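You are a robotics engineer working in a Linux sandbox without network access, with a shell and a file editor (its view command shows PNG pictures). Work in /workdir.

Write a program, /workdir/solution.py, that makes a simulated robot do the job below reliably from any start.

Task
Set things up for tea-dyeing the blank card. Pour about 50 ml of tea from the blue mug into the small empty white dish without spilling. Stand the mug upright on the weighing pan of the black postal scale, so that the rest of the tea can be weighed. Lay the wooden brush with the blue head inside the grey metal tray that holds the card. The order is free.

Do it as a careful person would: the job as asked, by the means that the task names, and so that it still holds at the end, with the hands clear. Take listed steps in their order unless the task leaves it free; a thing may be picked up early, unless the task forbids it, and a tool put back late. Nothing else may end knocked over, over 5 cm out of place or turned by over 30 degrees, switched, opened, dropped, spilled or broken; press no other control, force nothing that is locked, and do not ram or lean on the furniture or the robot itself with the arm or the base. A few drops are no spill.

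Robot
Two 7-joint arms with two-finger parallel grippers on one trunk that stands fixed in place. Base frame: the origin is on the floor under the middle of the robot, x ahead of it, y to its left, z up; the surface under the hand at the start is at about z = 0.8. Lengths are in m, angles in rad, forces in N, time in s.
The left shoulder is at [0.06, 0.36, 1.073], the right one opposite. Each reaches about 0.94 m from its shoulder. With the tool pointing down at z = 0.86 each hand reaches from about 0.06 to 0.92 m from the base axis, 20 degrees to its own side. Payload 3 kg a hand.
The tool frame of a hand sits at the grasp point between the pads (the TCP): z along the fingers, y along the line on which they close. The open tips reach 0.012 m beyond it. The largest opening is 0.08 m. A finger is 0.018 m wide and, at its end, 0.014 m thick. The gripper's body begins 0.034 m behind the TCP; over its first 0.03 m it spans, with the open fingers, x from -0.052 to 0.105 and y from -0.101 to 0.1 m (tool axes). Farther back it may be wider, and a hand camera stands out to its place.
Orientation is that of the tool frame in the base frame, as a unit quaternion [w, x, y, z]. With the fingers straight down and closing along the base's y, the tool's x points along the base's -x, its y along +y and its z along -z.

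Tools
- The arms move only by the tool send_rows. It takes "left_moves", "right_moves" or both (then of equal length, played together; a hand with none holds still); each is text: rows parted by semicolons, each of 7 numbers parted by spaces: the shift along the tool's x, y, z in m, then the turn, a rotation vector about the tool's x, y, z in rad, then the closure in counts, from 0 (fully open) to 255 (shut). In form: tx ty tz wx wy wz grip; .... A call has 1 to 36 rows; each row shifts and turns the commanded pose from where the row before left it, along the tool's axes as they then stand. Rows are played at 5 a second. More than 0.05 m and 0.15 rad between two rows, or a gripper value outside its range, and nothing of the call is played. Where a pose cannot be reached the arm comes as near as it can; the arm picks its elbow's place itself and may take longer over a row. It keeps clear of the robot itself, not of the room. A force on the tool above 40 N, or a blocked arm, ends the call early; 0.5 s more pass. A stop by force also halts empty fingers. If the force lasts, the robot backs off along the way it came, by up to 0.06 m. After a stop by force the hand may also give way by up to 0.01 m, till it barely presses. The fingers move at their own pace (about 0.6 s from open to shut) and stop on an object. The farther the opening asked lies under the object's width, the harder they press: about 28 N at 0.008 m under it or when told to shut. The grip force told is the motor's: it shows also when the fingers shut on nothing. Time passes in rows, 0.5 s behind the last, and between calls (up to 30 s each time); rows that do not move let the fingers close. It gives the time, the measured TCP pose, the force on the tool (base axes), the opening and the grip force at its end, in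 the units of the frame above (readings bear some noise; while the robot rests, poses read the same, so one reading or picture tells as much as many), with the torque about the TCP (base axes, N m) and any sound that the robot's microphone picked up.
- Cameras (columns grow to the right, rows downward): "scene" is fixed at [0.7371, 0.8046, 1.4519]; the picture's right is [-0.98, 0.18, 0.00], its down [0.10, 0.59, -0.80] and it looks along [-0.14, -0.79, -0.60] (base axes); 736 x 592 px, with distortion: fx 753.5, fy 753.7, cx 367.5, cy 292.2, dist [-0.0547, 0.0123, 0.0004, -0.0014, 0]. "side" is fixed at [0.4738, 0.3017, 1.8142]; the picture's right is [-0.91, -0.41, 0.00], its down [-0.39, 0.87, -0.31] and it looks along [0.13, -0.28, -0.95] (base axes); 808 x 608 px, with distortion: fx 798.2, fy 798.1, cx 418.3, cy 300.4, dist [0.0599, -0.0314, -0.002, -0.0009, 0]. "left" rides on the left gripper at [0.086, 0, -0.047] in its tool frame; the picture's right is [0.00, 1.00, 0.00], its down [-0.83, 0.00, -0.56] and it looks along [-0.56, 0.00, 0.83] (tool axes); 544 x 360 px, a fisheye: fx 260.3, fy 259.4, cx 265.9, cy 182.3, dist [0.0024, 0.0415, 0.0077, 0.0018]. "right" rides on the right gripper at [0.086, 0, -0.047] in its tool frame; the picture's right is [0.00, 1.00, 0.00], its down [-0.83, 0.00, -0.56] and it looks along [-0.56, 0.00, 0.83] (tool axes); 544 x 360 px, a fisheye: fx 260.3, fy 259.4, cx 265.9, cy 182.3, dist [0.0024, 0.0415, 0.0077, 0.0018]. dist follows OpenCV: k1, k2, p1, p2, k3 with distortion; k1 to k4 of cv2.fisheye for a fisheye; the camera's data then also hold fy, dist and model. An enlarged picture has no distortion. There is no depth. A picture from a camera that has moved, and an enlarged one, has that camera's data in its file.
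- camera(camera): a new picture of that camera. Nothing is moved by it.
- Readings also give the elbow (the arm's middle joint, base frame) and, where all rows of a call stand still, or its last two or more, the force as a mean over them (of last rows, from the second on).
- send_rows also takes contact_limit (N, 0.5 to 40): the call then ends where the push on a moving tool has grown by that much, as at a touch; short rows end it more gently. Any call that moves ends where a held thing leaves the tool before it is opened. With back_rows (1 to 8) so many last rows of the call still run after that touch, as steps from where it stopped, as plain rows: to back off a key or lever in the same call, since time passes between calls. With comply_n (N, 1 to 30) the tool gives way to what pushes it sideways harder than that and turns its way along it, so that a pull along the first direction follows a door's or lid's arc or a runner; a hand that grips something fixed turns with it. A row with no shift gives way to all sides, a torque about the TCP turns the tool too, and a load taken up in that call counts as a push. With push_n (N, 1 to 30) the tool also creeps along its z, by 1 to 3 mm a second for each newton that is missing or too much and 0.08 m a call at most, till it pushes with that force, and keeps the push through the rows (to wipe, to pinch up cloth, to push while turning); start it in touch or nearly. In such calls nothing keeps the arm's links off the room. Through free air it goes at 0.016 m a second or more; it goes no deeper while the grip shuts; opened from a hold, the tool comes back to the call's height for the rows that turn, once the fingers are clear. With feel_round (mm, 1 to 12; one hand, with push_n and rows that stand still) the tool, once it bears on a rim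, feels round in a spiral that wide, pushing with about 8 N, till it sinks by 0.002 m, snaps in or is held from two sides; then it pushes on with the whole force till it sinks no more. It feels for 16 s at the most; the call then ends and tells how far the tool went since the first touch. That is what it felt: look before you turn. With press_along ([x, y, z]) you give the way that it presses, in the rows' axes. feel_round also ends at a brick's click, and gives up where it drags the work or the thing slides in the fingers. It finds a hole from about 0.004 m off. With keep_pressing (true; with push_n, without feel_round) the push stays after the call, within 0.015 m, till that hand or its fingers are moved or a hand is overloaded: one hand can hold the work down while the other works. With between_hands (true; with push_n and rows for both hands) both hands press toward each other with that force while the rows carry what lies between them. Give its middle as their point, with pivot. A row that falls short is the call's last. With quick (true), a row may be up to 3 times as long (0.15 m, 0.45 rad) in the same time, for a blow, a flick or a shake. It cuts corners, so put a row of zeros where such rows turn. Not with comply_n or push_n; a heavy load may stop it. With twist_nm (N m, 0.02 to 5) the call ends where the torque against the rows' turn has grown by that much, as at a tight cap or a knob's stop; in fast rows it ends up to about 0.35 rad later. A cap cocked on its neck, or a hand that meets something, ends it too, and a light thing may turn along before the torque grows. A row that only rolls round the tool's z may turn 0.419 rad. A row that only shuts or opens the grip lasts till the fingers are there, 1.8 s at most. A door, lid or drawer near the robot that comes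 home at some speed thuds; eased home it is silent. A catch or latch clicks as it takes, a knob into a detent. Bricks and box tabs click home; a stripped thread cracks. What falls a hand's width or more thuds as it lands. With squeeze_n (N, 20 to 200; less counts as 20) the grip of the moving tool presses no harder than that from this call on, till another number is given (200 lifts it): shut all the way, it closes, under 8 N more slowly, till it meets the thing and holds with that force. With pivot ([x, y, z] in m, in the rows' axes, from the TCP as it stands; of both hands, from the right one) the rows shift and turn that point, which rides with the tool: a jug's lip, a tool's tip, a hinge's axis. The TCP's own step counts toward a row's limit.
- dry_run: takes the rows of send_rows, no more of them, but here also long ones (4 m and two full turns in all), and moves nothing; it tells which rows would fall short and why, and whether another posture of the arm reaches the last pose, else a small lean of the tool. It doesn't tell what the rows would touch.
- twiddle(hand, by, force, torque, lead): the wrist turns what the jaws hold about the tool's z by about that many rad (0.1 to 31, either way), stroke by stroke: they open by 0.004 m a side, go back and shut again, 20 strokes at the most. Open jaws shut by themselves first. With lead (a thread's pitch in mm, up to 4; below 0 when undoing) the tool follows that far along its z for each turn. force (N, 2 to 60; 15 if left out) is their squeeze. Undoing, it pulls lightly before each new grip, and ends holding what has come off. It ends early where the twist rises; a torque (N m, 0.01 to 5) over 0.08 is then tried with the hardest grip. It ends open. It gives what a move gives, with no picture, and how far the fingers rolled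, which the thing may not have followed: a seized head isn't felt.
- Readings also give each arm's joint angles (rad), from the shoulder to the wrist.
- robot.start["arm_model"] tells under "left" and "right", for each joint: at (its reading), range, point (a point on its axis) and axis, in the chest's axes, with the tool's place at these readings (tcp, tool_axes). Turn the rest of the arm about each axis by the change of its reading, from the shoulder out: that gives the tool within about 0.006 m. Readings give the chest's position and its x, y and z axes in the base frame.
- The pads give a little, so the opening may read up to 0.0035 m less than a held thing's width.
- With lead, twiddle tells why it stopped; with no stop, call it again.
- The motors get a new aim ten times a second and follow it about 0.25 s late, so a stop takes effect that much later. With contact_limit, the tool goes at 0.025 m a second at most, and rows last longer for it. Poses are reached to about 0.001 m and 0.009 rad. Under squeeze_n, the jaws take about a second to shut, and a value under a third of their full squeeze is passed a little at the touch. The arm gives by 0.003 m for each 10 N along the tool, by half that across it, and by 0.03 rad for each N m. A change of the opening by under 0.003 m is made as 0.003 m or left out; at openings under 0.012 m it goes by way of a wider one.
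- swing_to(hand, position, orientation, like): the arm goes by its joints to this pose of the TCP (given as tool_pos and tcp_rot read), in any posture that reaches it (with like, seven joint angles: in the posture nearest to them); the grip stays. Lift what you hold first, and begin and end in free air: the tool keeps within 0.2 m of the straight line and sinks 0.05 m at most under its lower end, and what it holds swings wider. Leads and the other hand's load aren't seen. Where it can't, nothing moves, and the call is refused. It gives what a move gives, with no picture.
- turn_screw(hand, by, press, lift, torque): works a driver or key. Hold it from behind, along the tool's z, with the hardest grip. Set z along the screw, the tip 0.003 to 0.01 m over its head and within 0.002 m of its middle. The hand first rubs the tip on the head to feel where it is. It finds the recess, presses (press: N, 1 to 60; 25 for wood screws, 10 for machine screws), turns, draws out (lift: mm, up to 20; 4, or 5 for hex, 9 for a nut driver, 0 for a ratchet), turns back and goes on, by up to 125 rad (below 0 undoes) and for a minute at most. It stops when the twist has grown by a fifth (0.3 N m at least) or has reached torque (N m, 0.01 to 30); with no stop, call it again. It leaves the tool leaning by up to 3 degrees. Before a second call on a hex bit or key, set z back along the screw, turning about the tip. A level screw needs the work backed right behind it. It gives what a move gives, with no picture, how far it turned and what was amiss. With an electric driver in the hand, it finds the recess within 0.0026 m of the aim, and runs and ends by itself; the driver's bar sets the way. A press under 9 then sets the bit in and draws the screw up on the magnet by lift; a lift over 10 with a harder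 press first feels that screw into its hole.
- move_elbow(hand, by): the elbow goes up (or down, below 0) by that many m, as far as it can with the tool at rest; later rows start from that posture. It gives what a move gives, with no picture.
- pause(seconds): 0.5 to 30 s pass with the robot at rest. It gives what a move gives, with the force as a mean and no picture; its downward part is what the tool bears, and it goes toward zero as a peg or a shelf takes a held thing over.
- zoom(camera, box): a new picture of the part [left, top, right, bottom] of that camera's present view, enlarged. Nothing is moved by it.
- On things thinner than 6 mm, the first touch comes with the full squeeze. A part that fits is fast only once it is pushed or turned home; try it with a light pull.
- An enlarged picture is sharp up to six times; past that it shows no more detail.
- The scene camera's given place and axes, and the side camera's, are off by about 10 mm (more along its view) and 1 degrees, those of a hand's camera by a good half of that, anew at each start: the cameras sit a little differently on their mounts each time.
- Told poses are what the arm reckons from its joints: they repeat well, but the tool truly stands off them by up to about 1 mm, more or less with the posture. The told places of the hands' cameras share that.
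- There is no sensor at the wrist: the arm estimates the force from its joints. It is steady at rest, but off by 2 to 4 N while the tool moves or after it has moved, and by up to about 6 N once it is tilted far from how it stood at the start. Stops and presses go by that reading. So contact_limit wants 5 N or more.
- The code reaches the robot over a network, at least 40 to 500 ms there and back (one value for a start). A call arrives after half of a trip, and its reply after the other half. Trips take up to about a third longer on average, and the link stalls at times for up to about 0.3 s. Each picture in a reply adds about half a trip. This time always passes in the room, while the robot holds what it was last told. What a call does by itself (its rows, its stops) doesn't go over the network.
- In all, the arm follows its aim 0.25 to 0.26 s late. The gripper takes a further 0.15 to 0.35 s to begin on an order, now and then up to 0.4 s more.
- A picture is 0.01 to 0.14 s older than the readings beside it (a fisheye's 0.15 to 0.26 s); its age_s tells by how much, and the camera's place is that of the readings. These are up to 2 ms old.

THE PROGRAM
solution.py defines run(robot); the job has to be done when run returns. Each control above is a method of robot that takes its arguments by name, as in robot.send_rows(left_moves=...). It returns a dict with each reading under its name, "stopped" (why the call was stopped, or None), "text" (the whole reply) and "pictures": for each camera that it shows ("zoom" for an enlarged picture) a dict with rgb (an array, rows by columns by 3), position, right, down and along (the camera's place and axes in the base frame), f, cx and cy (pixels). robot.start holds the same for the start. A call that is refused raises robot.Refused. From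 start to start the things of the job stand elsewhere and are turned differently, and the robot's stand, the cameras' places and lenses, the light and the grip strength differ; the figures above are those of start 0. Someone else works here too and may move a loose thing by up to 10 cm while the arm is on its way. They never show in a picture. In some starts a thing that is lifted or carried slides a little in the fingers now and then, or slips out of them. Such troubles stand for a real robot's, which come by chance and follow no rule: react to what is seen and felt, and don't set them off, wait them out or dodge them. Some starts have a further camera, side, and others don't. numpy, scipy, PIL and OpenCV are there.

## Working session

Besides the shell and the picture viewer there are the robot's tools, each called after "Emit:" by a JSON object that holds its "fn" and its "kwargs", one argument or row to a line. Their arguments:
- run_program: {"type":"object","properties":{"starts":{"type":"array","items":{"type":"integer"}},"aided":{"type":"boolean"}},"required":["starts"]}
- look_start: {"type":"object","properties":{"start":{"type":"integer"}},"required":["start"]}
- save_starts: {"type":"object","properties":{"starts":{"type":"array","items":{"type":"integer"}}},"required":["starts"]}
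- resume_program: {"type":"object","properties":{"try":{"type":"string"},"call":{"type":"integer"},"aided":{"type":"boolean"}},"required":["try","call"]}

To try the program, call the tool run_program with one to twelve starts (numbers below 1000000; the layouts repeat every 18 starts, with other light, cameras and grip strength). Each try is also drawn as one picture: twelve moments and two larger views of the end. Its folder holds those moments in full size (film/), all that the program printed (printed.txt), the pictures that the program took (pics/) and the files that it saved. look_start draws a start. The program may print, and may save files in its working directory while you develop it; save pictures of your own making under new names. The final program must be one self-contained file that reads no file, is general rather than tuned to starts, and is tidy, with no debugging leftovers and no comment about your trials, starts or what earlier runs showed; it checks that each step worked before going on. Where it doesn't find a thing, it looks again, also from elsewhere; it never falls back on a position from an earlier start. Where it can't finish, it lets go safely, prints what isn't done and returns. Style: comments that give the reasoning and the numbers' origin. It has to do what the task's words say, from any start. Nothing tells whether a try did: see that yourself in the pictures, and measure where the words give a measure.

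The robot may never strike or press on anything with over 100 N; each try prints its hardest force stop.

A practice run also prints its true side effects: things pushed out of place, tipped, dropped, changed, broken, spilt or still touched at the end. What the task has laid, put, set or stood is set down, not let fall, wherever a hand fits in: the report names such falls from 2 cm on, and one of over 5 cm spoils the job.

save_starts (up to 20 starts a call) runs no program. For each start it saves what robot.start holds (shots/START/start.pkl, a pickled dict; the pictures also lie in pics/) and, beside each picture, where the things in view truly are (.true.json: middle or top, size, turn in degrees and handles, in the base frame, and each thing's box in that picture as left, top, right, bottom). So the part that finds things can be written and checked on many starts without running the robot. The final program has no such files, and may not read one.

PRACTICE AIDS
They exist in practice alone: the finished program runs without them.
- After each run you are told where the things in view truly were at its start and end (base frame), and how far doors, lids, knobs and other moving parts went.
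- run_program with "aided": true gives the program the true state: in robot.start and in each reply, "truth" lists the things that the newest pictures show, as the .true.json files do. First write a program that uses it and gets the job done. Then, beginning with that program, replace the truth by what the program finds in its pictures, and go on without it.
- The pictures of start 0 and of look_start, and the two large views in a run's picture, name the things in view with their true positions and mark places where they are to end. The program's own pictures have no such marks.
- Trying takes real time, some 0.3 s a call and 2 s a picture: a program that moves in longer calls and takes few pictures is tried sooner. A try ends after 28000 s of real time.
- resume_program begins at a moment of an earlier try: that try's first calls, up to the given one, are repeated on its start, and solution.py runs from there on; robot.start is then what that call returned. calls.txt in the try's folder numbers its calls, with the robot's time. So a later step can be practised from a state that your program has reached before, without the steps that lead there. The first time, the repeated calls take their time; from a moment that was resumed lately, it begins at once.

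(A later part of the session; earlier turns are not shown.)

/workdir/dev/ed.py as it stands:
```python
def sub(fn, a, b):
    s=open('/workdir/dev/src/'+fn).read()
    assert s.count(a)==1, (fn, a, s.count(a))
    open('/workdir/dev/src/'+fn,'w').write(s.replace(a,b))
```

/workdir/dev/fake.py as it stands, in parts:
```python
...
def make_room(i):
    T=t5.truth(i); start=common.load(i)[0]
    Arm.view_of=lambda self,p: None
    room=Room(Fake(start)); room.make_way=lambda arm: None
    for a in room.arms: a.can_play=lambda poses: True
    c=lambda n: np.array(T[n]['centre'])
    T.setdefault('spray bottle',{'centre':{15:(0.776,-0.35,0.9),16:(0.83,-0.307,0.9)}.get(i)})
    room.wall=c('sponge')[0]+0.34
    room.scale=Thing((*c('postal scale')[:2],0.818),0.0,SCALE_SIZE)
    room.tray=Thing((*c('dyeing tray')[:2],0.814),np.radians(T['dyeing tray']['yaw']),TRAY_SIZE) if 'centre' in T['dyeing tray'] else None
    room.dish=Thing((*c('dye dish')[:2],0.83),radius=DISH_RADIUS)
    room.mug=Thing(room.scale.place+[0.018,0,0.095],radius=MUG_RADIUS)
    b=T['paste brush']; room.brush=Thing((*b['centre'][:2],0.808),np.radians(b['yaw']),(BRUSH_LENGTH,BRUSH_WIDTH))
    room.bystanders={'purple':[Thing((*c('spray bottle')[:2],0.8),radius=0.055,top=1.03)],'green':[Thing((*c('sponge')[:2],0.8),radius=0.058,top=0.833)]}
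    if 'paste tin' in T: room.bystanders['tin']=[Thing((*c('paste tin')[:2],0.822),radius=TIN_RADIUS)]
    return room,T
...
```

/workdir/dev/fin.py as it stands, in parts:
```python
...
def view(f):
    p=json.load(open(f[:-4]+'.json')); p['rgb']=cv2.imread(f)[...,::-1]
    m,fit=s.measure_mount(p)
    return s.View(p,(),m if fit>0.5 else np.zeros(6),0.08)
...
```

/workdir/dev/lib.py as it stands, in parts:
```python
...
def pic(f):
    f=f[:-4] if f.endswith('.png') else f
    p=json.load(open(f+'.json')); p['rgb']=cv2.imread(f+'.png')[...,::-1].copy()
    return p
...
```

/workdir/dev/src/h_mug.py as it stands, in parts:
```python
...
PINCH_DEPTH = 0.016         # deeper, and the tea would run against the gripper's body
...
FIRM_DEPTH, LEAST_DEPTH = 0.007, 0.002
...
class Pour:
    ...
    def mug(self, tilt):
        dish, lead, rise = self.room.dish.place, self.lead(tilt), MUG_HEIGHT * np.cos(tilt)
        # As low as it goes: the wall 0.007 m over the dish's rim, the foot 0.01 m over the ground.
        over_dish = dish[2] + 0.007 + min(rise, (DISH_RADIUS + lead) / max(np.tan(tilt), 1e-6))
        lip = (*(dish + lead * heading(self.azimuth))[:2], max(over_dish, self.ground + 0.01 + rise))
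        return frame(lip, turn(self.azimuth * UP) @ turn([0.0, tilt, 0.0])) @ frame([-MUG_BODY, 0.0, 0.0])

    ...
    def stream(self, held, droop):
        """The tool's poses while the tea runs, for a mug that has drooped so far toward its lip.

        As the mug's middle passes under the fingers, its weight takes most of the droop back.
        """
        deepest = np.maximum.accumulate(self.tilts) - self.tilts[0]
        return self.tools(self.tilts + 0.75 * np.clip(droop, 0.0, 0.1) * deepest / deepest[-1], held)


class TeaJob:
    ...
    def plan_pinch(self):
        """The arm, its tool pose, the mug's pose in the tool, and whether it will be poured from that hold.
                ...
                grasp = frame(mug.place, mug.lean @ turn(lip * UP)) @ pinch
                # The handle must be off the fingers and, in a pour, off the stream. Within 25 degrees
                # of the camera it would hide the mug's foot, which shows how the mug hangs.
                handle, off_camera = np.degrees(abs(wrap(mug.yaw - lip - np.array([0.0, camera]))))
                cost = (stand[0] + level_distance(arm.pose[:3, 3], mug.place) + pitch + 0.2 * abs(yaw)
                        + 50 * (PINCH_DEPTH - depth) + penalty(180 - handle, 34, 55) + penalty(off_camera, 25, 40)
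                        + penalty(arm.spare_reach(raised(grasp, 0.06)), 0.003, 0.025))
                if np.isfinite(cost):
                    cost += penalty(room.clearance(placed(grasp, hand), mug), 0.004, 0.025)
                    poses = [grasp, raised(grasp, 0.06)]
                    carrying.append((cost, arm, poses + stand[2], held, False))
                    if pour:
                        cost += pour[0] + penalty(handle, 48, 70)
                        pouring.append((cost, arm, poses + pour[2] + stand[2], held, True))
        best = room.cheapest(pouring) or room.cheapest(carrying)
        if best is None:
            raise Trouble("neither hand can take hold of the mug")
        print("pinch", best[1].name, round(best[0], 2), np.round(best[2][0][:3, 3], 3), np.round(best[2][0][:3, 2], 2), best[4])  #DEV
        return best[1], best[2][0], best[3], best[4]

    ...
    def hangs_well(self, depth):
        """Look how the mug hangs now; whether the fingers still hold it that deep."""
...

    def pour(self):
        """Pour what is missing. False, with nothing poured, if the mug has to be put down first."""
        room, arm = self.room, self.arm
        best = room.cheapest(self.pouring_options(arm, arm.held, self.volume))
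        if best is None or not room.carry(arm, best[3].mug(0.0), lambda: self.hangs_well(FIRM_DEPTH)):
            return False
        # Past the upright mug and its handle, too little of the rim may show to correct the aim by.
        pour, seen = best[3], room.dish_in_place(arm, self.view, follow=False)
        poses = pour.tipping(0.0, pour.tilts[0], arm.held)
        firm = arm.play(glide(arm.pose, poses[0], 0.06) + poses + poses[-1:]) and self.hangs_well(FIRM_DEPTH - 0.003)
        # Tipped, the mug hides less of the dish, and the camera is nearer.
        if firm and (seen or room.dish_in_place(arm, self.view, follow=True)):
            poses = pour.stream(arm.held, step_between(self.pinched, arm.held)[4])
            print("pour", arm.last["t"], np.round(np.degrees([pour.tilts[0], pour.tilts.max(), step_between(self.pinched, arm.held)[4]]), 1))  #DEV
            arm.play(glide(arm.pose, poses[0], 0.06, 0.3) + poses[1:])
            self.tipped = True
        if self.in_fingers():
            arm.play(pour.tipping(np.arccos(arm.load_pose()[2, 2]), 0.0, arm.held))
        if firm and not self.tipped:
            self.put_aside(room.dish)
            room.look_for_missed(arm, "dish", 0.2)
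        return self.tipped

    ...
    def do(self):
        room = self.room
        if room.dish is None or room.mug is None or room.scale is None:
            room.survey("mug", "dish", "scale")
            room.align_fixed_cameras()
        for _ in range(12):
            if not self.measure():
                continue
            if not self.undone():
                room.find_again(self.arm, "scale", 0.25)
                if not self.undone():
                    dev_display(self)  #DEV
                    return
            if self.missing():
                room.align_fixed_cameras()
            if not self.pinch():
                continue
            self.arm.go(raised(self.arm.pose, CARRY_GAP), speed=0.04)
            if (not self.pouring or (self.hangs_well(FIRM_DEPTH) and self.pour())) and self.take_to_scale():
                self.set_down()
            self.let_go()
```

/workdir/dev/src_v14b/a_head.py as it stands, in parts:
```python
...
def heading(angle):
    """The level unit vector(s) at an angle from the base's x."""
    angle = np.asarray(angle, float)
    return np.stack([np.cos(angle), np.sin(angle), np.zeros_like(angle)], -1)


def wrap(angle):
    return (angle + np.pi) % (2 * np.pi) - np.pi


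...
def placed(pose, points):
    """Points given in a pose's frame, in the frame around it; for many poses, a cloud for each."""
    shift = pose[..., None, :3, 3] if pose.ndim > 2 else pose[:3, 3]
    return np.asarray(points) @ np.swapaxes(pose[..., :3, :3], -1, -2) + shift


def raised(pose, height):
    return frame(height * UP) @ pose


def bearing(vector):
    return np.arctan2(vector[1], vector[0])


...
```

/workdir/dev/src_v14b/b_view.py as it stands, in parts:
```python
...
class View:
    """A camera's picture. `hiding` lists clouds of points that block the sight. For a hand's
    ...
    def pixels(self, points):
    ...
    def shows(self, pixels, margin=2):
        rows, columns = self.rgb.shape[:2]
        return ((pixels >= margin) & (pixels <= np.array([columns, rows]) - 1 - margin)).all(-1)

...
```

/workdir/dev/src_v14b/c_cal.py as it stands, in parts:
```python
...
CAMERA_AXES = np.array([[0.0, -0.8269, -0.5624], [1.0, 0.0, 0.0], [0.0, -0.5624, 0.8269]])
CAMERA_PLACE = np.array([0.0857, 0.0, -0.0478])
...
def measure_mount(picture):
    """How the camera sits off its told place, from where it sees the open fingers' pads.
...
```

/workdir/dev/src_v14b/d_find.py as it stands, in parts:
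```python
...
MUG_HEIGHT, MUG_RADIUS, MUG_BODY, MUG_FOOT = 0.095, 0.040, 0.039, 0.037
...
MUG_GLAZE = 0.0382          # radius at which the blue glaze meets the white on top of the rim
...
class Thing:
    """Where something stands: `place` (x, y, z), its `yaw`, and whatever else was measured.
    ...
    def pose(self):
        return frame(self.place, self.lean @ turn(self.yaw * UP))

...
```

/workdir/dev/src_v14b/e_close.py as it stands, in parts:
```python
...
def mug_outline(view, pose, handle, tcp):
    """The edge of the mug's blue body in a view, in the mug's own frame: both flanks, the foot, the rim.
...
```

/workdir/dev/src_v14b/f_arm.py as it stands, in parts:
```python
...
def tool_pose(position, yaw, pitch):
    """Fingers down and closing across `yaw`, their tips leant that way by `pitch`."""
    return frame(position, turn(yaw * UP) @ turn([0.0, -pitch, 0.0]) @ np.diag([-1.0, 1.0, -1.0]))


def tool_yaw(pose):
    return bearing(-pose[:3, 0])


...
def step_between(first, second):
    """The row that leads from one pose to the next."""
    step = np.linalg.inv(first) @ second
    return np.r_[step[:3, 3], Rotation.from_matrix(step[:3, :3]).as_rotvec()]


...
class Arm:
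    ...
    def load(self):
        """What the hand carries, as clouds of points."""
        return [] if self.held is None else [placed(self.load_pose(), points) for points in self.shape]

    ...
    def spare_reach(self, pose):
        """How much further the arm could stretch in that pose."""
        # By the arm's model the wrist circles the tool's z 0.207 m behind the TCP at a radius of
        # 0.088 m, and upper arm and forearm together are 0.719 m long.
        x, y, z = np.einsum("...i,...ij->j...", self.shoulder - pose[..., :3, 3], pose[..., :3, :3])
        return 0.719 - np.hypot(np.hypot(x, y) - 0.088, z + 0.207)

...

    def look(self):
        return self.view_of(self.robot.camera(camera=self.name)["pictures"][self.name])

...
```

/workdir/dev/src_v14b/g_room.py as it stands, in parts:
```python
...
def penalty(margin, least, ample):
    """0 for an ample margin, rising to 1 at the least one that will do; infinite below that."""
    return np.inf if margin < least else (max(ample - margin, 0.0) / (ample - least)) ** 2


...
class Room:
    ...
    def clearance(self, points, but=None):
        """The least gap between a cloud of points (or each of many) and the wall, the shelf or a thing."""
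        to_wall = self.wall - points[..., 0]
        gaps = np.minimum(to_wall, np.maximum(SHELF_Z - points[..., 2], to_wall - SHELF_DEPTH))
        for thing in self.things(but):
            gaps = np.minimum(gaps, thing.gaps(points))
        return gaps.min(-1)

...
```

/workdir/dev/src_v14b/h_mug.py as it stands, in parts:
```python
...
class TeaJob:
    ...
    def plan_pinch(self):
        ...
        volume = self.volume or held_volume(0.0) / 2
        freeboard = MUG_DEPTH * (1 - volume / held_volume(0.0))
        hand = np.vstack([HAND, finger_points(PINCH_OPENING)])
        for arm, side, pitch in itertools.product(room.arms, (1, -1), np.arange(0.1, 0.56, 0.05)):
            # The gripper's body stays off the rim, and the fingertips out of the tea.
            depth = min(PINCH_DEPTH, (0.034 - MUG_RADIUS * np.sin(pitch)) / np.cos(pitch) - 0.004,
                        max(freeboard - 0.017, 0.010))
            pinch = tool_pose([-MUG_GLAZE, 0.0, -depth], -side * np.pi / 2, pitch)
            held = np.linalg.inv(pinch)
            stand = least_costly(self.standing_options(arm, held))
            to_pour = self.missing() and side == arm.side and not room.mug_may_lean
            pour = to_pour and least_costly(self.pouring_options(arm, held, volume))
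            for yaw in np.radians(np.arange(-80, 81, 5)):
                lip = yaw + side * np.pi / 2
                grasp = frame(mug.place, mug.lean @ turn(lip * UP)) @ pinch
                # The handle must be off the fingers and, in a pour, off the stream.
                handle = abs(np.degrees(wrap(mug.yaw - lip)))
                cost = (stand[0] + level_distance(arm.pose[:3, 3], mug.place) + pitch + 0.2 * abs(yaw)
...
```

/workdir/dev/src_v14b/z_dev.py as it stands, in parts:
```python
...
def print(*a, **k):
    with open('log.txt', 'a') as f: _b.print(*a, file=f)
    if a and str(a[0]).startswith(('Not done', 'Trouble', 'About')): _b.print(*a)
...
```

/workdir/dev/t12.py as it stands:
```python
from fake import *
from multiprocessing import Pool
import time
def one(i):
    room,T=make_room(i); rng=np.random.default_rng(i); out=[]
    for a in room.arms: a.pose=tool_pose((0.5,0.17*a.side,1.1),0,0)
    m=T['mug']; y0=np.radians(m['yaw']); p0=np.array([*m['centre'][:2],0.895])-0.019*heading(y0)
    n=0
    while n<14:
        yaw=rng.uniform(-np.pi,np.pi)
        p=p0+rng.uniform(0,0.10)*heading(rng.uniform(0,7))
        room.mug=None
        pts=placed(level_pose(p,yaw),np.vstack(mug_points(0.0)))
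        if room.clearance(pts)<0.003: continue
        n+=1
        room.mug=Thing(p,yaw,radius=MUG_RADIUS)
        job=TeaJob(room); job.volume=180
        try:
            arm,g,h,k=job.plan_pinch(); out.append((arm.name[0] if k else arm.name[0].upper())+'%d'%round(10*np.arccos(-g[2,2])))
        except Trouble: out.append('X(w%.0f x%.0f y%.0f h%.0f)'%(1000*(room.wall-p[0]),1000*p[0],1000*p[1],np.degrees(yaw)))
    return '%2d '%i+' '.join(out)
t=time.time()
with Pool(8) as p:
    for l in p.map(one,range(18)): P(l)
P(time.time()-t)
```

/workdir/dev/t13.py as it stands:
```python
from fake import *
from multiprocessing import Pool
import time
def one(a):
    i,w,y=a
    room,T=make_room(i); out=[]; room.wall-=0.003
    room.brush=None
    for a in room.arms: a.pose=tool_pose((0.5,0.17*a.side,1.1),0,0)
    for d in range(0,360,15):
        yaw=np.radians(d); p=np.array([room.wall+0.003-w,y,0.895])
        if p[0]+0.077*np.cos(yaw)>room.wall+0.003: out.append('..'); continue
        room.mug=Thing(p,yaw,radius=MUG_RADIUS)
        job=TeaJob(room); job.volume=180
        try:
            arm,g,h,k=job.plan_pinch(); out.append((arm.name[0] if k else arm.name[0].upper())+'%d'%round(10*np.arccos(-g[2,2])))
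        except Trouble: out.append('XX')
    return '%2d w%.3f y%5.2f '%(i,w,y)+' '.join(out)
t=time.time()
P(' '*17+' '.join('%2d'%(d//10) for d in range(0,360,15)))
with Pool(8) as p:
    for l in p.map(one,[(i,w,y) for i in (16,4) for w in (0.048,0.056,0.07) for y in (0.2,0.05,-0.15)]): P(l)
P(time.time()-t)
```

```bash
cd /workdir/dev; cat > t42.py <<'E'
from fake import *
import fake, lib
from multiprocessing import Pool
old=open('src_v14b/h_mug.py').read()
G=dict(vars(lib)); exec(old,G)
def one(i):
    room,T=make_room(i); out=[]
    for a in room.arms: a.pose=tool_pose((0.48,0.17*a.side,1.12),0,0)
    m=T['mug']; y0=np.radians(m['yaw']); p0=np.array([*m['centre'][:2],0.895])-0.019*heading(y0)
    for dy in (-4,0,4):
      for J in (G['TeaJob'],TeaJob):
        room.mug=Thing(p0,y0+np.radians(dy),radius=MUG_RADIUS)
        job=J(room); job.volume=180
        try:
            arm,g,h,k=job.plan_pinch(); st=g@h
            hd=wrap(room.mug.yaw-bearing(st[:3,0])); cam=bearing(placed(np.linalg.inv(h),CAMERA_PLACE))
            out.append('%s p%.2f y%3.0f off%4.0f r%2.0f'%(arm.name[0] if k else arm.name[0].upper(),np.arccos(-g[2,2]),np.degrees(tool_yaw(g)),np.degrees(wrap(hd-cam))*np.sign(cam),1000*min(0.099,arm.spare_reach(raised(g,0.06)))))
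        except Trouble: out.append('X')
    return '%2d w%3.0f '%(i,1000*(room.wall-p0[0]))+' | '.join(out)
with Pool(8) as p:
    for l in p.map(one,range(18)): P(l)
E
python3 t42.py
```

```text
 0 w 93 l p0.20 y-10 off -24 r25 | l p0.25 y  5 off -39 r21 | l p0.20 y-10 off -20 r25 | l p0.30 y 10 off -40 r24 | l p0.20 y-10 off -16 r25 | l p0.35 y 15 off -41 r26
 1 w 54 l p0.35 y-20 off -45 r48 | l p0.35 y-20 off -45 r48 | l p0.35 y-20 off -41 r48 | l p0.35 y-20 off -41 r48 | l p0.35 y-15 off -42 r44 | l p0.35 y-15 off -42 r44
 2 w 64 l p0.30 y-30 off 118 r61 | l p0.30 y-30 off 118 r61 | l p0.30 y-30 off 122 r61 | l p0.30 y-30 off 122 r61 | l p0.30 y-25 off 121 r58 | l p0.30 y-25 off 121 r58
 3 w147 l p0.10 y -0 off 134 r26 | l p0.10 y -0 off 134 r26 | l p0.10 y -0 off 138 r26 | l p0.10 y -0 off 138 r26 | l p0.10 y -0 off 142 r26 | l p0.10 y -0 off 142 r26
 4 w 53 r p0.40 y -0 off  10 r79 | r p0.35 y 20 off  29 r86 | r p0.40 y -0 off   6 r79 | r p0.40 y 25 off  31 r97 | r p0.40 y -0 off   2 r79 | r p0.40 y 25 off  27 r97
 5 w 96 l p0.10 y-70 off -41 r99 | l p0.10 y-70 off -41 r99 | l p0.10 y-65 off -42 r99 | l p0.10 y-65 off -42 r99 | l p0.10 y-60 off -43 r99 | l p0.10 y-60 off -43 r99
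 6 w 49 r p0.40 y 15 off -20 r21 | r p0.50 y -0 off -35 r19 | r p0.40 y 15 off -24 r21 | r p0.50 y -0 off -39 r19 | r p0.40 y 15 off -28 r21 | r p0.45 y  5 off -38 r18
 7 w102 l p0.10 y-80 off -48 r67 | l p0.10 y-80 off -48 r67 | l p0.10 y-80 off -44 r67 | l p0.10 y-80 off -44 r67 | l p0.10 y-75 off -45 r67 | l p0.10 y-75 off -45 r67
 8 w142 l p0.10 y -0 off 131 r99 | l p0.10 y -0 off 131 r99 | l p0.10 y -0 off 135 r99 | l p0.10 y -0 off 135 r99 | l p0.10 y -0 off 139 r99 | l p0.10 y -0 off 139 r99
 9 w137 l p0.25 y 45 off-178 r24 | l p0.25 y 45 off-178 r24 | l p0.10 y-80 off -50 r79 | l p0.10 y-80 off -50 r79 | l p0.10 y-80 off -46 r79 | l p0.10 y-80 off -46 r79
10 w127 l p0.10 y-80 off -48 r99 | l p0.10 y-80 off -48 r99 | l p0.10 y-80 off -44 r99 | l p0.10 y-80 off -44 r99 | l p0.10 y-75 off -45 r99 | l p0.10 y-75 off -45 r99
11 w111 l p0.10 y-40 off -31 r23 | l p0.15 y-30 off -41 r27 | l p0.15 y-25 off -42 r24 | l p0.15 y-25 off -42 r24 | l p0.15 y-25 off -38 r24 | l p0.15 y-20 off -43 r20
12 w154 l p0.10 y 50 off  11 r75 | l p0.10 y-60 off 121 r99 | l p0.10 y 55 off  10 r72 | l p0.10 y-55 off 120 r99 | l p0.10 y-55 off 124 r99 | l p0.10 y-55 off 124 r99
13 w 98 l p0.10 y-80 off -54 r99 | l p0.10 y-80 off -54 r99 | l p0.10 y-80 off -50 r99 | l p0.10 y-80 off -50 r99 | l p0.10 y-80 off -46 r99 | l p0.10 y-80 off -46 r99
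14 w 71 l p0.40 y-50 off -45 r92 | l p0.40 y-50 off -45 r92 | l p0.30 y-45 off -47 r76 | l p0.30 y-45 off -47 r76 | l p0.30 y-40 off -48 r74 | l p0.30 y-40 off -48 r74
15 w 48 l p0.40 y-15 off -22 r99 | l p0.40 y -0 off -37 r86 | l p0.40 y-15 off -18 r99 | l p0.40 y -0 off -33 r86 | l p0.40 y-15 off -14 r99 | l p0.50 y  5 off -34 r94
16 w 51 l p0.40 y-15 off   2 r23 | l p0.55 y 15 off -28 r11 | l p0.40 y-15 off   6 r23 | l p0.45 y-35 off  26 r41 | l p0.40 y-15 off  10 r23 | l p0.40 y-35 off  30 r34
17 w 76 r p0.10 y 45 off 118 r42 | r p0.10 y 45 off 118 r42 | r p0.15 y 50 off 119 r53 | r p0.15 y 50 off 119 r53 | r p0.15 y 50 off 115 r53 | r p0.15 y 50 off 115 r53
```

```bash
cd /workdir/dev; cp src_v14b/h_mug.py src/h_mug.py; python3 - <<'E'
from ed import sub
sub('f_arm.py', '''    def look(self):
''', '''    def view_from(self, pose):
        """The camera's field of view with the tool in that pose."""
        right, down, along = (pose[:3, :3] @ CAMERA_AXES).T
        told = {"position": placed(pose, CAMERA_PLACE), "right": right, "down": down, "along": along}
        return View({**self.robot.start["pictures"][self.name], **told}, (), self.mount)

    def look(self):
''')
sub('h_mug.py', """            held = np.linalg.inv(pinch)
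            stand =""", """            held, view = np.linalg.inv(pinch), arm.view_from(pinch)
            stand =""")
sub('h_mug.py', """                    cost += penalty(room.clearance(placed(grasp, hand), mug), 0.004, 0.025)
""", """                    cost += penalty(room.clearance(placed(grasp, hand), mug), 0.004, 0.025)
                    # With the rim out of view and the foot behind the handle, a slide couldn't be measured.
                    outline = mug_outline(view, np.eye(4), mug.yaw - lip, pinch[:3, 3])
                    cost += penalty(view.shows(view.pixels(outline[0]), 12).sum(), 25, 32)
""")
E
cat > t43.py <<'E'
from lib import *
from multiprocessing import Pool
fs={}
for d in sorted(glob.glob('/workdir/runs/*_start*')):
    if os.path.exists(d+'/pics/000_left.png') and os.path.exists(d+'/pics/000_right.png'): fs[int(d.split('start')[-1])]=d
def one(st):
    out=[]
    for h in ('left','right'):
        p=pic(fs[st]+'/pics/000_'+h); m,fit=measure_mount(p); p.pop('rgb'); out.append((m,fit,p))
    return st,out
with Pool(8) as p: R=dict(p.map(one,sorted(fs)))
pickle.dump(R,open('mounts.pkl','wb'))
M=np.array([o[0] for v in R.values() for o in v if o[1]>0.5]); P(len(M),M.mean(0),M.std(0),M.min(0),M.max(0))
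P({(o[2]['f'],o[2]['cy']) for v in R.values() for o in v}.__len__(), [(o[2]['f'],o[2]['cy']) for v in list(R.values())[:5] for o in v])
for pitch in (0.1,0.25,0.4):
    depth=min(PINCH_DEPTH,(0.034-MUG_RADIUS*np.sin(pitch))/np.cos(pitch)-0.004)
    pinch=tool_pose([-MUG_GLAZE,0,-depth],-np.pi/2,pitch); ax=pinch[:3,:3]@CAMERA_AXES; eye=placed(pinch,CAMERA_PLACE)
    for off in (-180,-40,-20,-10,0,10):
        N=[]
        for v_ in R.values():
            for m,fit,p in v_:
                if fit<0.5: continue
                v=View({**p,'rgb':np.zeros((360,544,3),np.float32),'position':eye,'right':ax[:,0],'down':ax[:,1],'along':ax[:,2]},(),m)
                o=mug_outline(v,np.eye(4),bearing(eye)+np.radians(off),pinch[:3,3]); N.append(v.shows(v.pixels(o[0]),12).sum())
        P(pitch,off,np.percentile(N,[0,5,10,25,50,75]),'<25: %.2f'%np.mean(np.array(N)<25))
E
python3 t43.py
```

```text
277 [ 0.0002  0.0004  0.001   0.0003  0.     -0.0002] [0.0034 0.0035 0.0073 0.0024 0.0031 0.0051] [-0.0125 -0.0118 -0.0137 -0.0045 -0.0073 -0.0137] [0.0088 0.0081 0.0212 0.0062 0.0083 0.0152]
1 [(260.3, 182.3), (260.3, 182.3), (260.3, 182.3), (260.3, 182.3), (260.3, 182.3), (260.3, 182.3), (260.3, 182.3), (260.3, 182.3), (260.3, 182.3), (260.3, 182.3)]
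0.1 -180 [40. 47. 49. 53. 55. 55.] <25: 0.00
0.1 -40 [34. 44. 45. 49. 51. 51.] <25: 0.00
0.1 -20 [24. 34. 37. 41. 42. 42.] <25: 0.00
0.1 -10 [23. 31. 34. 38. 41. 41.] <25: 0.01
0.1 0 [22. 32. 36. 40. 43. 45.] <25: 0.00
0.1 10 [24.  31.8 34.  38.  41.  41. ] <25: 0.01
0.25 -180 [36.  40.8 44.  47.  54.  55. ] <25: 0.00
0.25 -40 [31. 36. 39. 44. 51. 51.] <25: 0.00
0.25 -20 [19.  26.8 30.  35.  41.  41. ] <25: 0.03
0.25 -10 [16.  21.8 25.  31.  39.  40. ] <25: 0.08
0.25 0 [13.  20.8 27.  33.  42.  44. ] <25: 0.06
0.25 10 [17. 23. 26. 32. 40. 41.] <25: 0.06
0.4 -180 [36. 36. 36. 40. 46. 57.] <25: 0.00
0.4 -40 [30. 32. 32. 36. 41. 51.] <25: 0.00
0.4 -20 [19. 23. 24. 26. 33. 40.] <25: 0.12
0.4 -10 [16. 17. 17. 21. 27. 39.] <25: 0.39
0.4 0 [ 9. 17. 19. 24. 32. 43.] <25: 0.27
0.4 10 [17. 19. 20. 23. 29. 41.] <25: 0.30
```

```bash
cd /workdir/dev; python3 - <<'E'
s=open('fake.py').read()
s=s.replace("    for a in room.arms: a.can_play=lambda poses: True\n","    for a in room.arms: a.can_play=lambda poses: True; a.mount=np.array(eval(os.environ.get('MOUNT','[0.]*6')))\n")
open('fake.py','w').write(s)
E
python3 t42.py | cut -c1-180; echo; MOUNT="[-0.001,-0.0047,0.017,0,0,0]" python3 t42.py
```

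```text
 0 w 93 l p0.20 y-10 off -24 r25 | l p0.20 y-10 off -24 r25 | l p0.20 y-10 off -20 r25 | l p0.20 y-10 off -20 r25 | l p0.20 y-10 off -16 r25 | l p0.20 y-10 off -16 r25
 1 w 54 l p0.35 y-20 off -45 r48 | l p0.35 y-20 off -45 r48 | l p0.35 y-20 off -41 r48 | l p0.35 y-20 off -41 r48 | l p0.35 y-15 off -42 r44 | l p0.35 y-15 off -42 r44
 2 w 64 l p0.30 y-30 off 118 r61 | l p0.30 y-30 off 118 r61 | l p0.30 y-30 off 122 r61 | l p0.30 y-30 off 122 r61 | l p0.30 y-25 off 121 r58 | l p0.30 y-25 off 121 r58
 3 w147 l p0.10 y -0 off 134 r26 | l p0.10 y -0 off 134 r26 | l p0.10 y -0 off 138 r26 | l p0.10 y -0 off 138 r26 | l p0.10 y -0 off 142 r26 | l p0.10 y -0 off 142 r26
 4 w 53 r p0.40 y -0 off  10 r79 | r p0.35 y  5 off  14 r75 | r p0.40 y -0 off   6 r79 | r p0.35 y 10 off  15 r80 | r p0.40 y -0 off   2 r79 | r p0.35 y 10 off  11 r80
 5 w 96 l p0.10 y-70 off -41 r99 | l p0.10 y-70 off -41 r99 | l p0.10 y-65 off -42 r99 | l p0.10 y-65 off -42 r99 | l p0.10 y-60 off -43 r99 | l p0.10 y-60 off -43 r99
 6 w 49 r p0.40 y 15 off -20 r21 | r p0.40 y 15 off -20 r21 | r p0.40 y 15 off -24 r21 | r p0.40 y 15 off -24 r21 | r p0.40 y 15 off -28 r21 | r p0.40 y 15 off -28 r21
 7 w102 l p0.10 y-80 off -48 r67 | l p0.10 y-80 off -48 r67 | l p0.10 y-80 off -44 r67 | l p0.10 y-80 off -44 r67 | l p0.10 y-75 off -45 r67 | l p0.10 y-75 off -45 r67
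 8 w142 l p0.10 y -0 off 131 r99 | l p0.10 y -0 off 131 r99 | l p0.10 y -0 off 135 r99 | l p0.10 y -0 off 135 r99 | l p0.10 y -0 off 139 r99 | l p0.10 y -0 off 139 r99
 9 w137 l p0.25 y 45 off-178 r24 | l p0.25 y 45 off-178 r24 | l p0.10 y-80 off -50 r79 | l p0.10 y-80 off -50 r79 | l p0.10 y-80 off -46 r79 | l p0.10 y-80 off -46 r79
10 w127 l p0.10 y-80 off -48 r99 | l p0.10 y-80 off -48 r99 | l p0.10 y-80 off -44 r99 | l p0.10 y-80 off -44 r99 | l p0.10 y-75 off -45 r99 | l p0.10 y-75 off -45 r99
11 w111 l p0.10 y-40 off -31 r23 | l p0.10 y-40 off -31 r23 | l p0.15 y-25 off -42 r24 | l p0.15 y-25 off -42 r24 | l p0.15 y-25 off -38 r24 | l p0.15 y-25 off -38 r24
12 w154 l p0.10 y 50 off  11 r75 | l p0.10 y 50 off  11 r75 | l p0.10 y 55 off  10 r72 | l p0.10 y 55 off  10 r72 | l p0.10 y-55 off 124 r99 | l p0.10 y-55 off 124 r99
13 w 98 l p0.10 y-80 off -54 r99 | l p0.10 y-80 off -54 r99 | l p0.10 y-80 off -50 r99 | l p0.10 y-80 off -50 r99 | l p0.10 y-80 off -46 r99 | l p0.10 y-80 off -46 r99
14 w 71 l p0.40 y-50 off -45 r92 | l p0.40 y-50 off -45 r92 | l p0.30 y-45 off -47 r76 | l p0.30 y-45 off -47 r76 | l p0.30 y-40 off -48 r74 | l p0.30 y-40 off -48 r74
15 w 48 l p0.40 y-15 off -22 r99 | l p0.40 y-15 off -22 r99 | l p0.40 y-15 off -18 r99 | l p0.40 y-10 off -23 r96 | l p0.40 y-15 off -14 r99 | l p0.40 y -5 off -24 r91
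16 w 51 l p0.40 y-15 off   2 r23 | l p0.40 y-15 off   2 r23 | l p0.40 y-15 off   6 r23 | l p0.40 y-10 off   1 r19 | l p0.40 y-15 off  10 r23 | l p0.40 y-20 off  15 r27
17 w 76 r p0.10 y 45 off 118 r42 | r p0.10 y 45 off 118 r42 | r p0.15 y 50 off 119 r53 | r p0.15 y 50 off 119 r53 | r p0.15 y 50 off 115 r53 | r p0.15 y 50 off 115 r53

 0 w 93 l p0.20 y-10 off -24 r25 | l p0.25 y  5 off -39 r21 | l p0.20 y-10 off -20 r25 | l p0.30 y  5 off -35 r29 | l p0.20 y-10 off -16 r25 | l p0.30 y 10 off -36 r24
 1 w 54 l p0.35 y-20 off -45 r48 | l p0.35 y-20 off -45 r48 | l p0.35 y-20 off -41 r48 | l p0.35 y-20 off -41 r48 | l p0.35 y-15 off -42 r44 | l p0.35 y-15 off -42 r44
 2 w 64 l p0.30 y-30 off 118 r61 | l p0.30 y-30 off 118 r61 | l p0.30 y-30 off 122 r61 | l p0.30 y-30 off 122 r61 | l p0.30 y-25 off 121 r58 | l p0.30 y-25 off 121 r58
 3 w147 l p0.10 y -0 off 134 r26 | l p0.10 y -0 off 134 r26 | l p0.10 y -0 off 138 r26 | l p0.10 y -0 off 138 r26 | l p0.10 y -0 off 142 r26 | l p0.10 y -0 off 142 r26
 4 w 53 r p0.40 y -0 off  10 r79 | r p0.35 y 15 off  24 r83 | r p0.40 y -0 off   6 r79 | r p0.30 y 20 off  25 r78 | r p0.40 y -0 off   2 r79 | r p0.35 y 20 off  21 r86
 5 w 96 l p0.10 y-70 off -41 r99 | l p0.10 y-70 off -41 r99 | l p0.10 y-65 off -42 r99 | l p0.10 y-65 off -42 r99 | l p0.10 y-60 off -43 r99 | l p0.10 y-60 off -43 r99
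 6 w 49 r p0.40 y 15 off -20 r21 | r p0.50 y  5 off -30 r25 | r p0.40 y 15 off -24 r21 | r p0.50 y  5 off -34 r25 | r p0.40 y 15 off -28 r21 | r p0.45 y 10 off -33 r24
 7 w102 l p0.10 y-80 off -48 r67 | l p0.10 y-80 off -48 r67 | l p0.10 y-80 off -44 r67 | l p0.10 y-80 off -44 r67 | l p0.10 y-75 off -45 r67 | l p0.10 y-75 off -45 r67
 8 w142 l p0.10 y -0 off 131 r99 | l p0.10 y -0 off 131 r99 | l p0.10 y -0 off 135 r99 | l p0.10 y -0 off 135 r99 | l p0.10 y -0 off 139 r99 | l p0.10 y -0 off 139 r99
 9 w137 l p0.25 y 45 off-178 r24 | l p0.25 y 45 off-178 r24 | l p0.10 y-80 off -50 r79 | l p0.10 y-80 off -50 r79 | l p0.10 y-80 off -46 r79 | l p0.10 y-80 off -46 r79
10 w127 l p0.10 y-80 off -48 r99 | l p0.10 y-80 off -48 r99 | l p0.10 y-80 off -44 r99 | l p0.10 y-80 off -44 r99 | l p0.10 y-75 off -45 r99 | l p0.10 y-75 off -45 r99
11 w111 l p0.10 y-40 off -31 r23 | l p0.10 y-40 off -31 r23 | l p0.15 y-25 off -42 r24 | l p0.15 y-25 off -42 r24 | l p0.15 y-25 off -38 r24 | l p0.15 y-25 off -38 r24
12 w154 l p0.10 y 50 off  11 r75 | l p0.10 y-60 off 121 r99 | l p0.10 y 55 off  10 r72 | l p0.10 y-55 off 120 r99 | l p0.10 y-55 off 124 r99 | l p0.10 y-55 off 124 r99
13 w 98 l p0.10 y-80 off -54 r99 | l p0.10 y-80 off -54 r99 | l p0.10 y-80 off -50 r99 | l p0.10 y-80 off -50 r99 | l p0.10 y-80 off -46 r99 | l p0.10 y-80 off -46 r99
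14 w 71 l p0.40 y-50 off -45 r92 | l p0.40 y-50 off -45 r92 | l p0.30 y-45 off -47 r76 | l p0.30 y-45 off -47 r76 | l p0.30 y-40 off -48 r74 | l p0.30 y-40 off -48 r74
15 w 48 l p0.40 y-15 off -22 r99 | l p0.40 y -0 off -37 r86 | l p0.40 y-15 off -18 r99 | l p0.40 y -0 off -33 r86 | l p0.40 y-15 off -14 r99 | l p0.50 y -0 off -29 r99
16 w 51 l p0.40 y-15 off   2 r23 | l p0.55 y  5 off -18 r24 | l p0.40 y-15 off   6 r23 | l p0.55 y 10 off -19 r18 | l p0.40 y-15 off  10 r23 | l p0.40 y-30 off  25 r32
17 w 76 r p0.10 y 45 off 118 r42 | r p0.10 y 45 off 118 r42 | r p0.15 y 50 off 119 r53 | r p0.15 y 50 off 119 r53 | r p0.15 y 50 off 115 r53 | r p0.15 y 50 off 115 r53
```

```bash
cd /workdir/dev; MOUNT="[-0.001,-0.0047,0.017,0,0,0]" python3 t12.py; MOUNT="[-0.001,-0.0047,0.017,0,0,0]" timeout 400 python3 t13.py
```

```text
 0 l4 l1 l1 l1 l4 l4 l4 l4 l1 l1 l1 l1 l1 l3
 1 l1 l1 l1 l1 r5 l1 l4 l1 l3 l2 l5 l4 r4 r4
 2 r4 l1 l1 r5 r4 l1 l1 l4 l3 l1 l1 l5 r4 r5
 3 r4 l1 l1 l1 l2 l1 l1 l1 l1 l1 l1 l2 l1 l1
 4 r1 r1 r4 r1 r1 l5 r1 r4 r1 r4 r4 r4 R4 r1
 5 l1 l1 l1 l1 l1 r1 r3 r1 l1 l3 r3 l4 l1 l4
 6 r4 r4 r4 l5 l4 r3 l3 r2 l3 l4 r3 r1 l3 l1
 7 r4 l1 l1 l1 l5 l1 l1 l1 l1 r4 l1 l1 l1 l1
 8 l1 l1 l1 l1 l1 l1 l1 l1 l1 l1 l1 l1 l1 l1
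 9 l1 l4 l4 l1 l4 l1 l1 l4 l1 l1 l1 l1 l1 l1
10 l1 l1 l1 l1 l1 l1 l1 l1 l1 l1 r4 l1 l1 L4
11 r3 l5 l2 l3 l5 l1 l4 l1 l1 l4 l3 l2 r5 l1
12 l1 l1 l1 l1 l1 l1 l3 l1 l1 l1 l1 l1 l1 l1
13 l1 l1 l1 l4 l1 l1 l1 l4 l1 l4 l1 l1 l1 l1
14 l4 l1 l1 l1 l1 l1 r4 l4 l1 r5 r5 r2 l4 l1
15 r2 r1 l4 l1 l1 l1 l4 l1 l1 r3 r4 r4 l4 l1
16 l5 l1 l3 l6 r5 l1 l4 L4 l4 l1 l4 l3 l1 l3
17 r1 r3 r1 r1 r3 r1 l1 r1 r1 r1 l3 r1 r1 r1
337.5709319114685
                  0  1  3  4  6  7  9 10 12 13 15 16 18 19 21 22 24 25 27 28 30 31 33 34
Still running in the background as job /tmp/bash_jobs.1000/e7bc05ef64f3 (pid 15876).
```

```bash
cd /workdir/dev; nproc; kill -- -$(cat /tmp/bash_jobs.1000/e7bc05ef64f3/pid); sleep 1; cat > t44.py <<'E'
from fake import *
import lib,time
G=dict(vars(lib)); exec(open('src_v14b/h_mug.py').read(),G)
for i in (8,16):
  room,T=make_room(i)
  for a in room.arms: a.pose=tool_pose((0.48,0.17*a.side,1.12),0,0)
  m=T['mug']; y0=np.radians(m['yaw']); p0=np.array([*m['centre'][:2],0.895])-0.019*heading(y0)
  for J in (G['TeaJob'],TeaJob):
    room.mug=Thing(p0,y0,radius=MUG_RADIUS); job=J(room); job.volume=180
    t=time.process_time(); job.plan_pinch(); P(i,time.process_time()-t)
E
python3 t44.py
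```

```text
2
8 1.025426322
8 2.459900208
16 0.7194773450000005
16 1.3089148279999998
```

```bash
cd /workdir; grep -H "^pour " runs/0[3-9]*/log.txt | sed 's/\/log.txt:pour//; s/runs\///' | awk '{gsub(/[\[\]]/," "); print $NF, $1}' | sort -n | awk '{printf "%s(%s) ", $1, $2} END {print ""}' | fold -w 220 | (head -3; echo ...; tail -4)
```

```text
0.2(069_start16216) 0.4(043_start7212) 0.6(040_start4) 0.7(031_start5412) 0.8(063_start8) 0.8(065_start4) 0.9(032_start12) 0.9(032_start17) 0.9(051_start9010) 0.9(062_start38) 1.(031_start5415) 1.(043_start7200) 1.(043_s
tart7215) 1.(051_start9012) 1.(051_start9015) 1.(065_start5408) 1.2(030_start5403) 1.2(062_start16203) 1.3(030_start5404) 1.3(032_start1) 1.3(032_start17) 1.3(033_start7203) 1.3(033_start7208) 1.3(044_start9008) 1.3(063_
start2) 1.3(065_start38) 1.3(065_start5) 1.4(032_start9) 1.4(044_start9003) 1.4(044_start9005) 1.4(065_start3) 1.5(030_start5405) 1.5(030_start5408) 1.5(032_start14) 1.5(032_start4) 1.5(033_start7210) 1.5(039_start5) 1.5
...
```

```bash
cd /workdir; grep -H "^pour " runs/0[3-9]*/log.txt | sed 's/\/log.txt:pour//; s/runs\///' | awk '{gsub(/[\[\]]/," "); print $NF, $1}' | sort -n | tail -22 | tr '\n' ';'; python3 - <<'E'
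import glob,re,numpy as np
# swing / droop relative to upright, as logged for carried mugs, by depth
R=[]
for f in sorted(glob.glob('runs/0[3-9]*/log.txt')):
    for l in open(f):
        if l.startswith('  held'):
            a=re.findall(r'\[([^\]]*)\]',l)
            if len(a)<2: continue
            p=list(map(float,a[0].split())); t=list(map(float,a[1].split()))
            if len(p)==3 and len(t)==2 and abs(t[0])<25: R.append((max(abs(t[0]),abs(t[1])),t,p[2],f.split('/')[1]))
R.sort(reverse=True); print(len(R))
for r in R[:25]: print(r)
E
```

```text
2.2 051_start9016;2.3 032_start14;2.3 033_start7209;2.3 044_start9007;2.3 063_start10;2.4 030_start5402;2.4 031_start5409;2.4 033_start7200;2.4 053_start12600;2.4 064_start13;2.4 064_start14;2.5 062_start1806;2.7 033_start7205;2.7 044_start9001;2.8 031_start5416;3. 032_start6;3.1 043_start7216;3.2 039_start4;3.2 043_start7214;3.3 031_start5414;3.4 051_start9014;3.8 030_start5401;897
(24.4, [-1.8, 24.4], -10.0, '063_start10')
(22.6, [-1.8, 22.6], -12.7, '063_start5')
(21.3, [-2.5, -21.3], -14.8, '063_start2')
(18.8, [-3.3, -18.8], -12.4, '063_start1')
(14.4, [-14.4, -1.3], -14.4, '064_start0')
(14.3, [-2.7, -14.3], -16.8, '064_start7')
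(12.7, [-2.0, 12.7], -23.5, '069_start16216')
(10.5, [-1.4, -10.5], -15.3, '064_start16')
(9.0, [9.0, -0.8], -13.4, '063_start8')
(8.5, [8.5, 2.2], -17.3, '063_start0')
(8.2, [-3.3, -8.2], -15.9, '064_start13')
(7.8, [2.4, -7.8], -1.5, '033_start7200')
(7.6, [-7.6, -3.4], 7.1, '062_start5408')
(7.4, [-3.6, -7.4], -20.4, '064_start11')
(6.6, [-0.6, 6.6], -5.6, '064_start13')
(6.5, [-2.9, 6.5], -16.0, '064_start4')
(6.0, [-6.0, -1.2], -15.6, '044_start9001')
(5.5, [-5.5, 0.5], -18.2, '043_start7216')
(5.3, [0.3, 5.3], -11.7, '044_start9004')
(5.3, [-5.3, -4.0], -17.7, '051_start9014')
(5.0, [-5.0, 0.6], -15.9, '030_start5401')
(4.8, [1.4, -4.8], -13.6, '043_start7215')
(4.7, [0.1, -4.7], -6.0, '065_start3')
(4.7, [-0.3, 4.7], -14.8, '044_start9004')
(4.7, [-0.3, -4.7], -15.5, '039_start15')
```

```bash
cd /workdir/dev; python3 - <<'E'
from ed import sub
sub('h_mug.py', '''    def pour(self):
''', '''    def droop(self):
        """How far the held mug has tipped toward its lip since it was pinched."""
        return step_between(self.pinched, self.arm.held)[4]

    def fit_to_pour(self, depth=FIRM_DEPTH):
        """Between the whole pads the mug droops by up to 0.07 rad; far more, and the hold can't be trusted."""
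        return self.hangs_well(depth) and abs(self.droop()) < 0.12

    def pour(self):
''')
sub('h_mug.py', "best[3].mug(0.0), lambda: self.hangs_well(FIRM_DEPTH)):", "best[3].mug(0.0), self.fit_to_pour):")
sub('h_mug.py', "and self.hangs_well(FIRM_DEPTH - 0.003)", "and self.fit_to_pour(FIRM_DEPTH - 0.003)")
sub('h_mug.py', "poses = pour.stream(arm.held, step_between(self.pinched, arm.held)[4])", "poses = pour.stream(arm.held, self.droop())")
sub('h_mug.py', "(self.hangs_well(FIRM_DEPTH) and self.pour())", "(self.fit_to_pour() and self.pour())")
sub('h_mug.py', "0.75 * np.clip(droop, 0.0, 0.1) * deepest", "0.75 * max(droop, 0.0) * deepest")
E
awk 'length>120 && !/#DEV/' src/*.py
cat > t45.py <<'E'
from lib import *
R=pickle.load(open('mounts.pkl','rb')); out=[]
pitch=0.4
pinch=tool_pose([-MUG_GLAZE,0,-0.016],-np.pi/2,pitch); ax=pinch[:3,:3]@CAMERA_AXES; eye=placed(pinch,CAMERA_PLACE)
for st,v_ in R.items():
    if st%18 not in (0,4,6,15,16): continue
    m,fit,p=v_[1 if st%18 in (4,6) else 0]
    v=View({**p,'rgb':np.zeros((360,544,3),np.float32),'position':eye,'right':ax[:,0],'down':ax[:,1],'along':ax[:,2]},(),m)
    o=mug_outline(v,np.eye(4),bearing(eye)+np.radians(-10),pinch[:3,3]); out.append((v.shows(v.pixels(o[0]),12).sum(),st%18,st))
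P(sorted((int(a),b,c) for a,b,c in out))
E
python3 t45.py; ./build.sh "DEVOPT.update(record=True,display=True,skip='BrushJob')"
```

```text
    print('wall %.3f' % room.wall, *[n + ' ' + str(f(seen.get(n))) for n in ('scale', 'tray', 'dish', 'mug', 'brush')], [k + f(b) for k, l in room.bystanders.items() for b in l[:1]])
        P = c + np.stack(np.meshgrid(np.linspace(hx, -hx, int(200 * hx / hy)), np.linspace(hy, -hy, 200), [0.0], indexing='ij'), -1)[:, :, 0]
        cv2.line(ims[1], tuple((100 - 92 * u).astype(int).tolist()), tuple((100 - 100 * u).astype(int).tolist()), col, 2)
fit_mug, fit_rim, confirm_dish, tea_depth, still_there, shows_brush, held_brush = map(_record, (fit_mug, fit_rim, confirm_dish, tea_depth, still_there, shows_brush, held_brush))
[(16, 4, 4), (17, 15, 7215), (18, 4, 16204), (18, 16, 16216), (19, 16, 7216), (20, 16, 5416), (21, 0, 10800), (22, 0, 16200), (22, 15, 9015), (23, 4, 7204), (23, 6, 9006), (25, 0, 3600), (25, 4, 3604), (25, 6, 3606), (25, 15, 14415), (25, 16, 9016), (26, 0, 7200), (27, 0, 14418), (27, 4, 10804), (27, 6, 7206), (28, 0, 5400), (38, 6, 16206), (39, 0, 0), (39, 0, 12600), (39, 4, 5404), (39, 6, 6), (39, 6, 1806), (39, 6, 5406), (39, 15, 15), (39, 15, 3615), (39, 15, 5415), (40, 0, 18), (40, 6, 10806), (40, 15, 16215), (40, 16, 16), (40, 16, 3616), (40, 16, 14416), (41, 0, 9000), (43, 4, 9004)]
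2104 /workdir/solution.py
```

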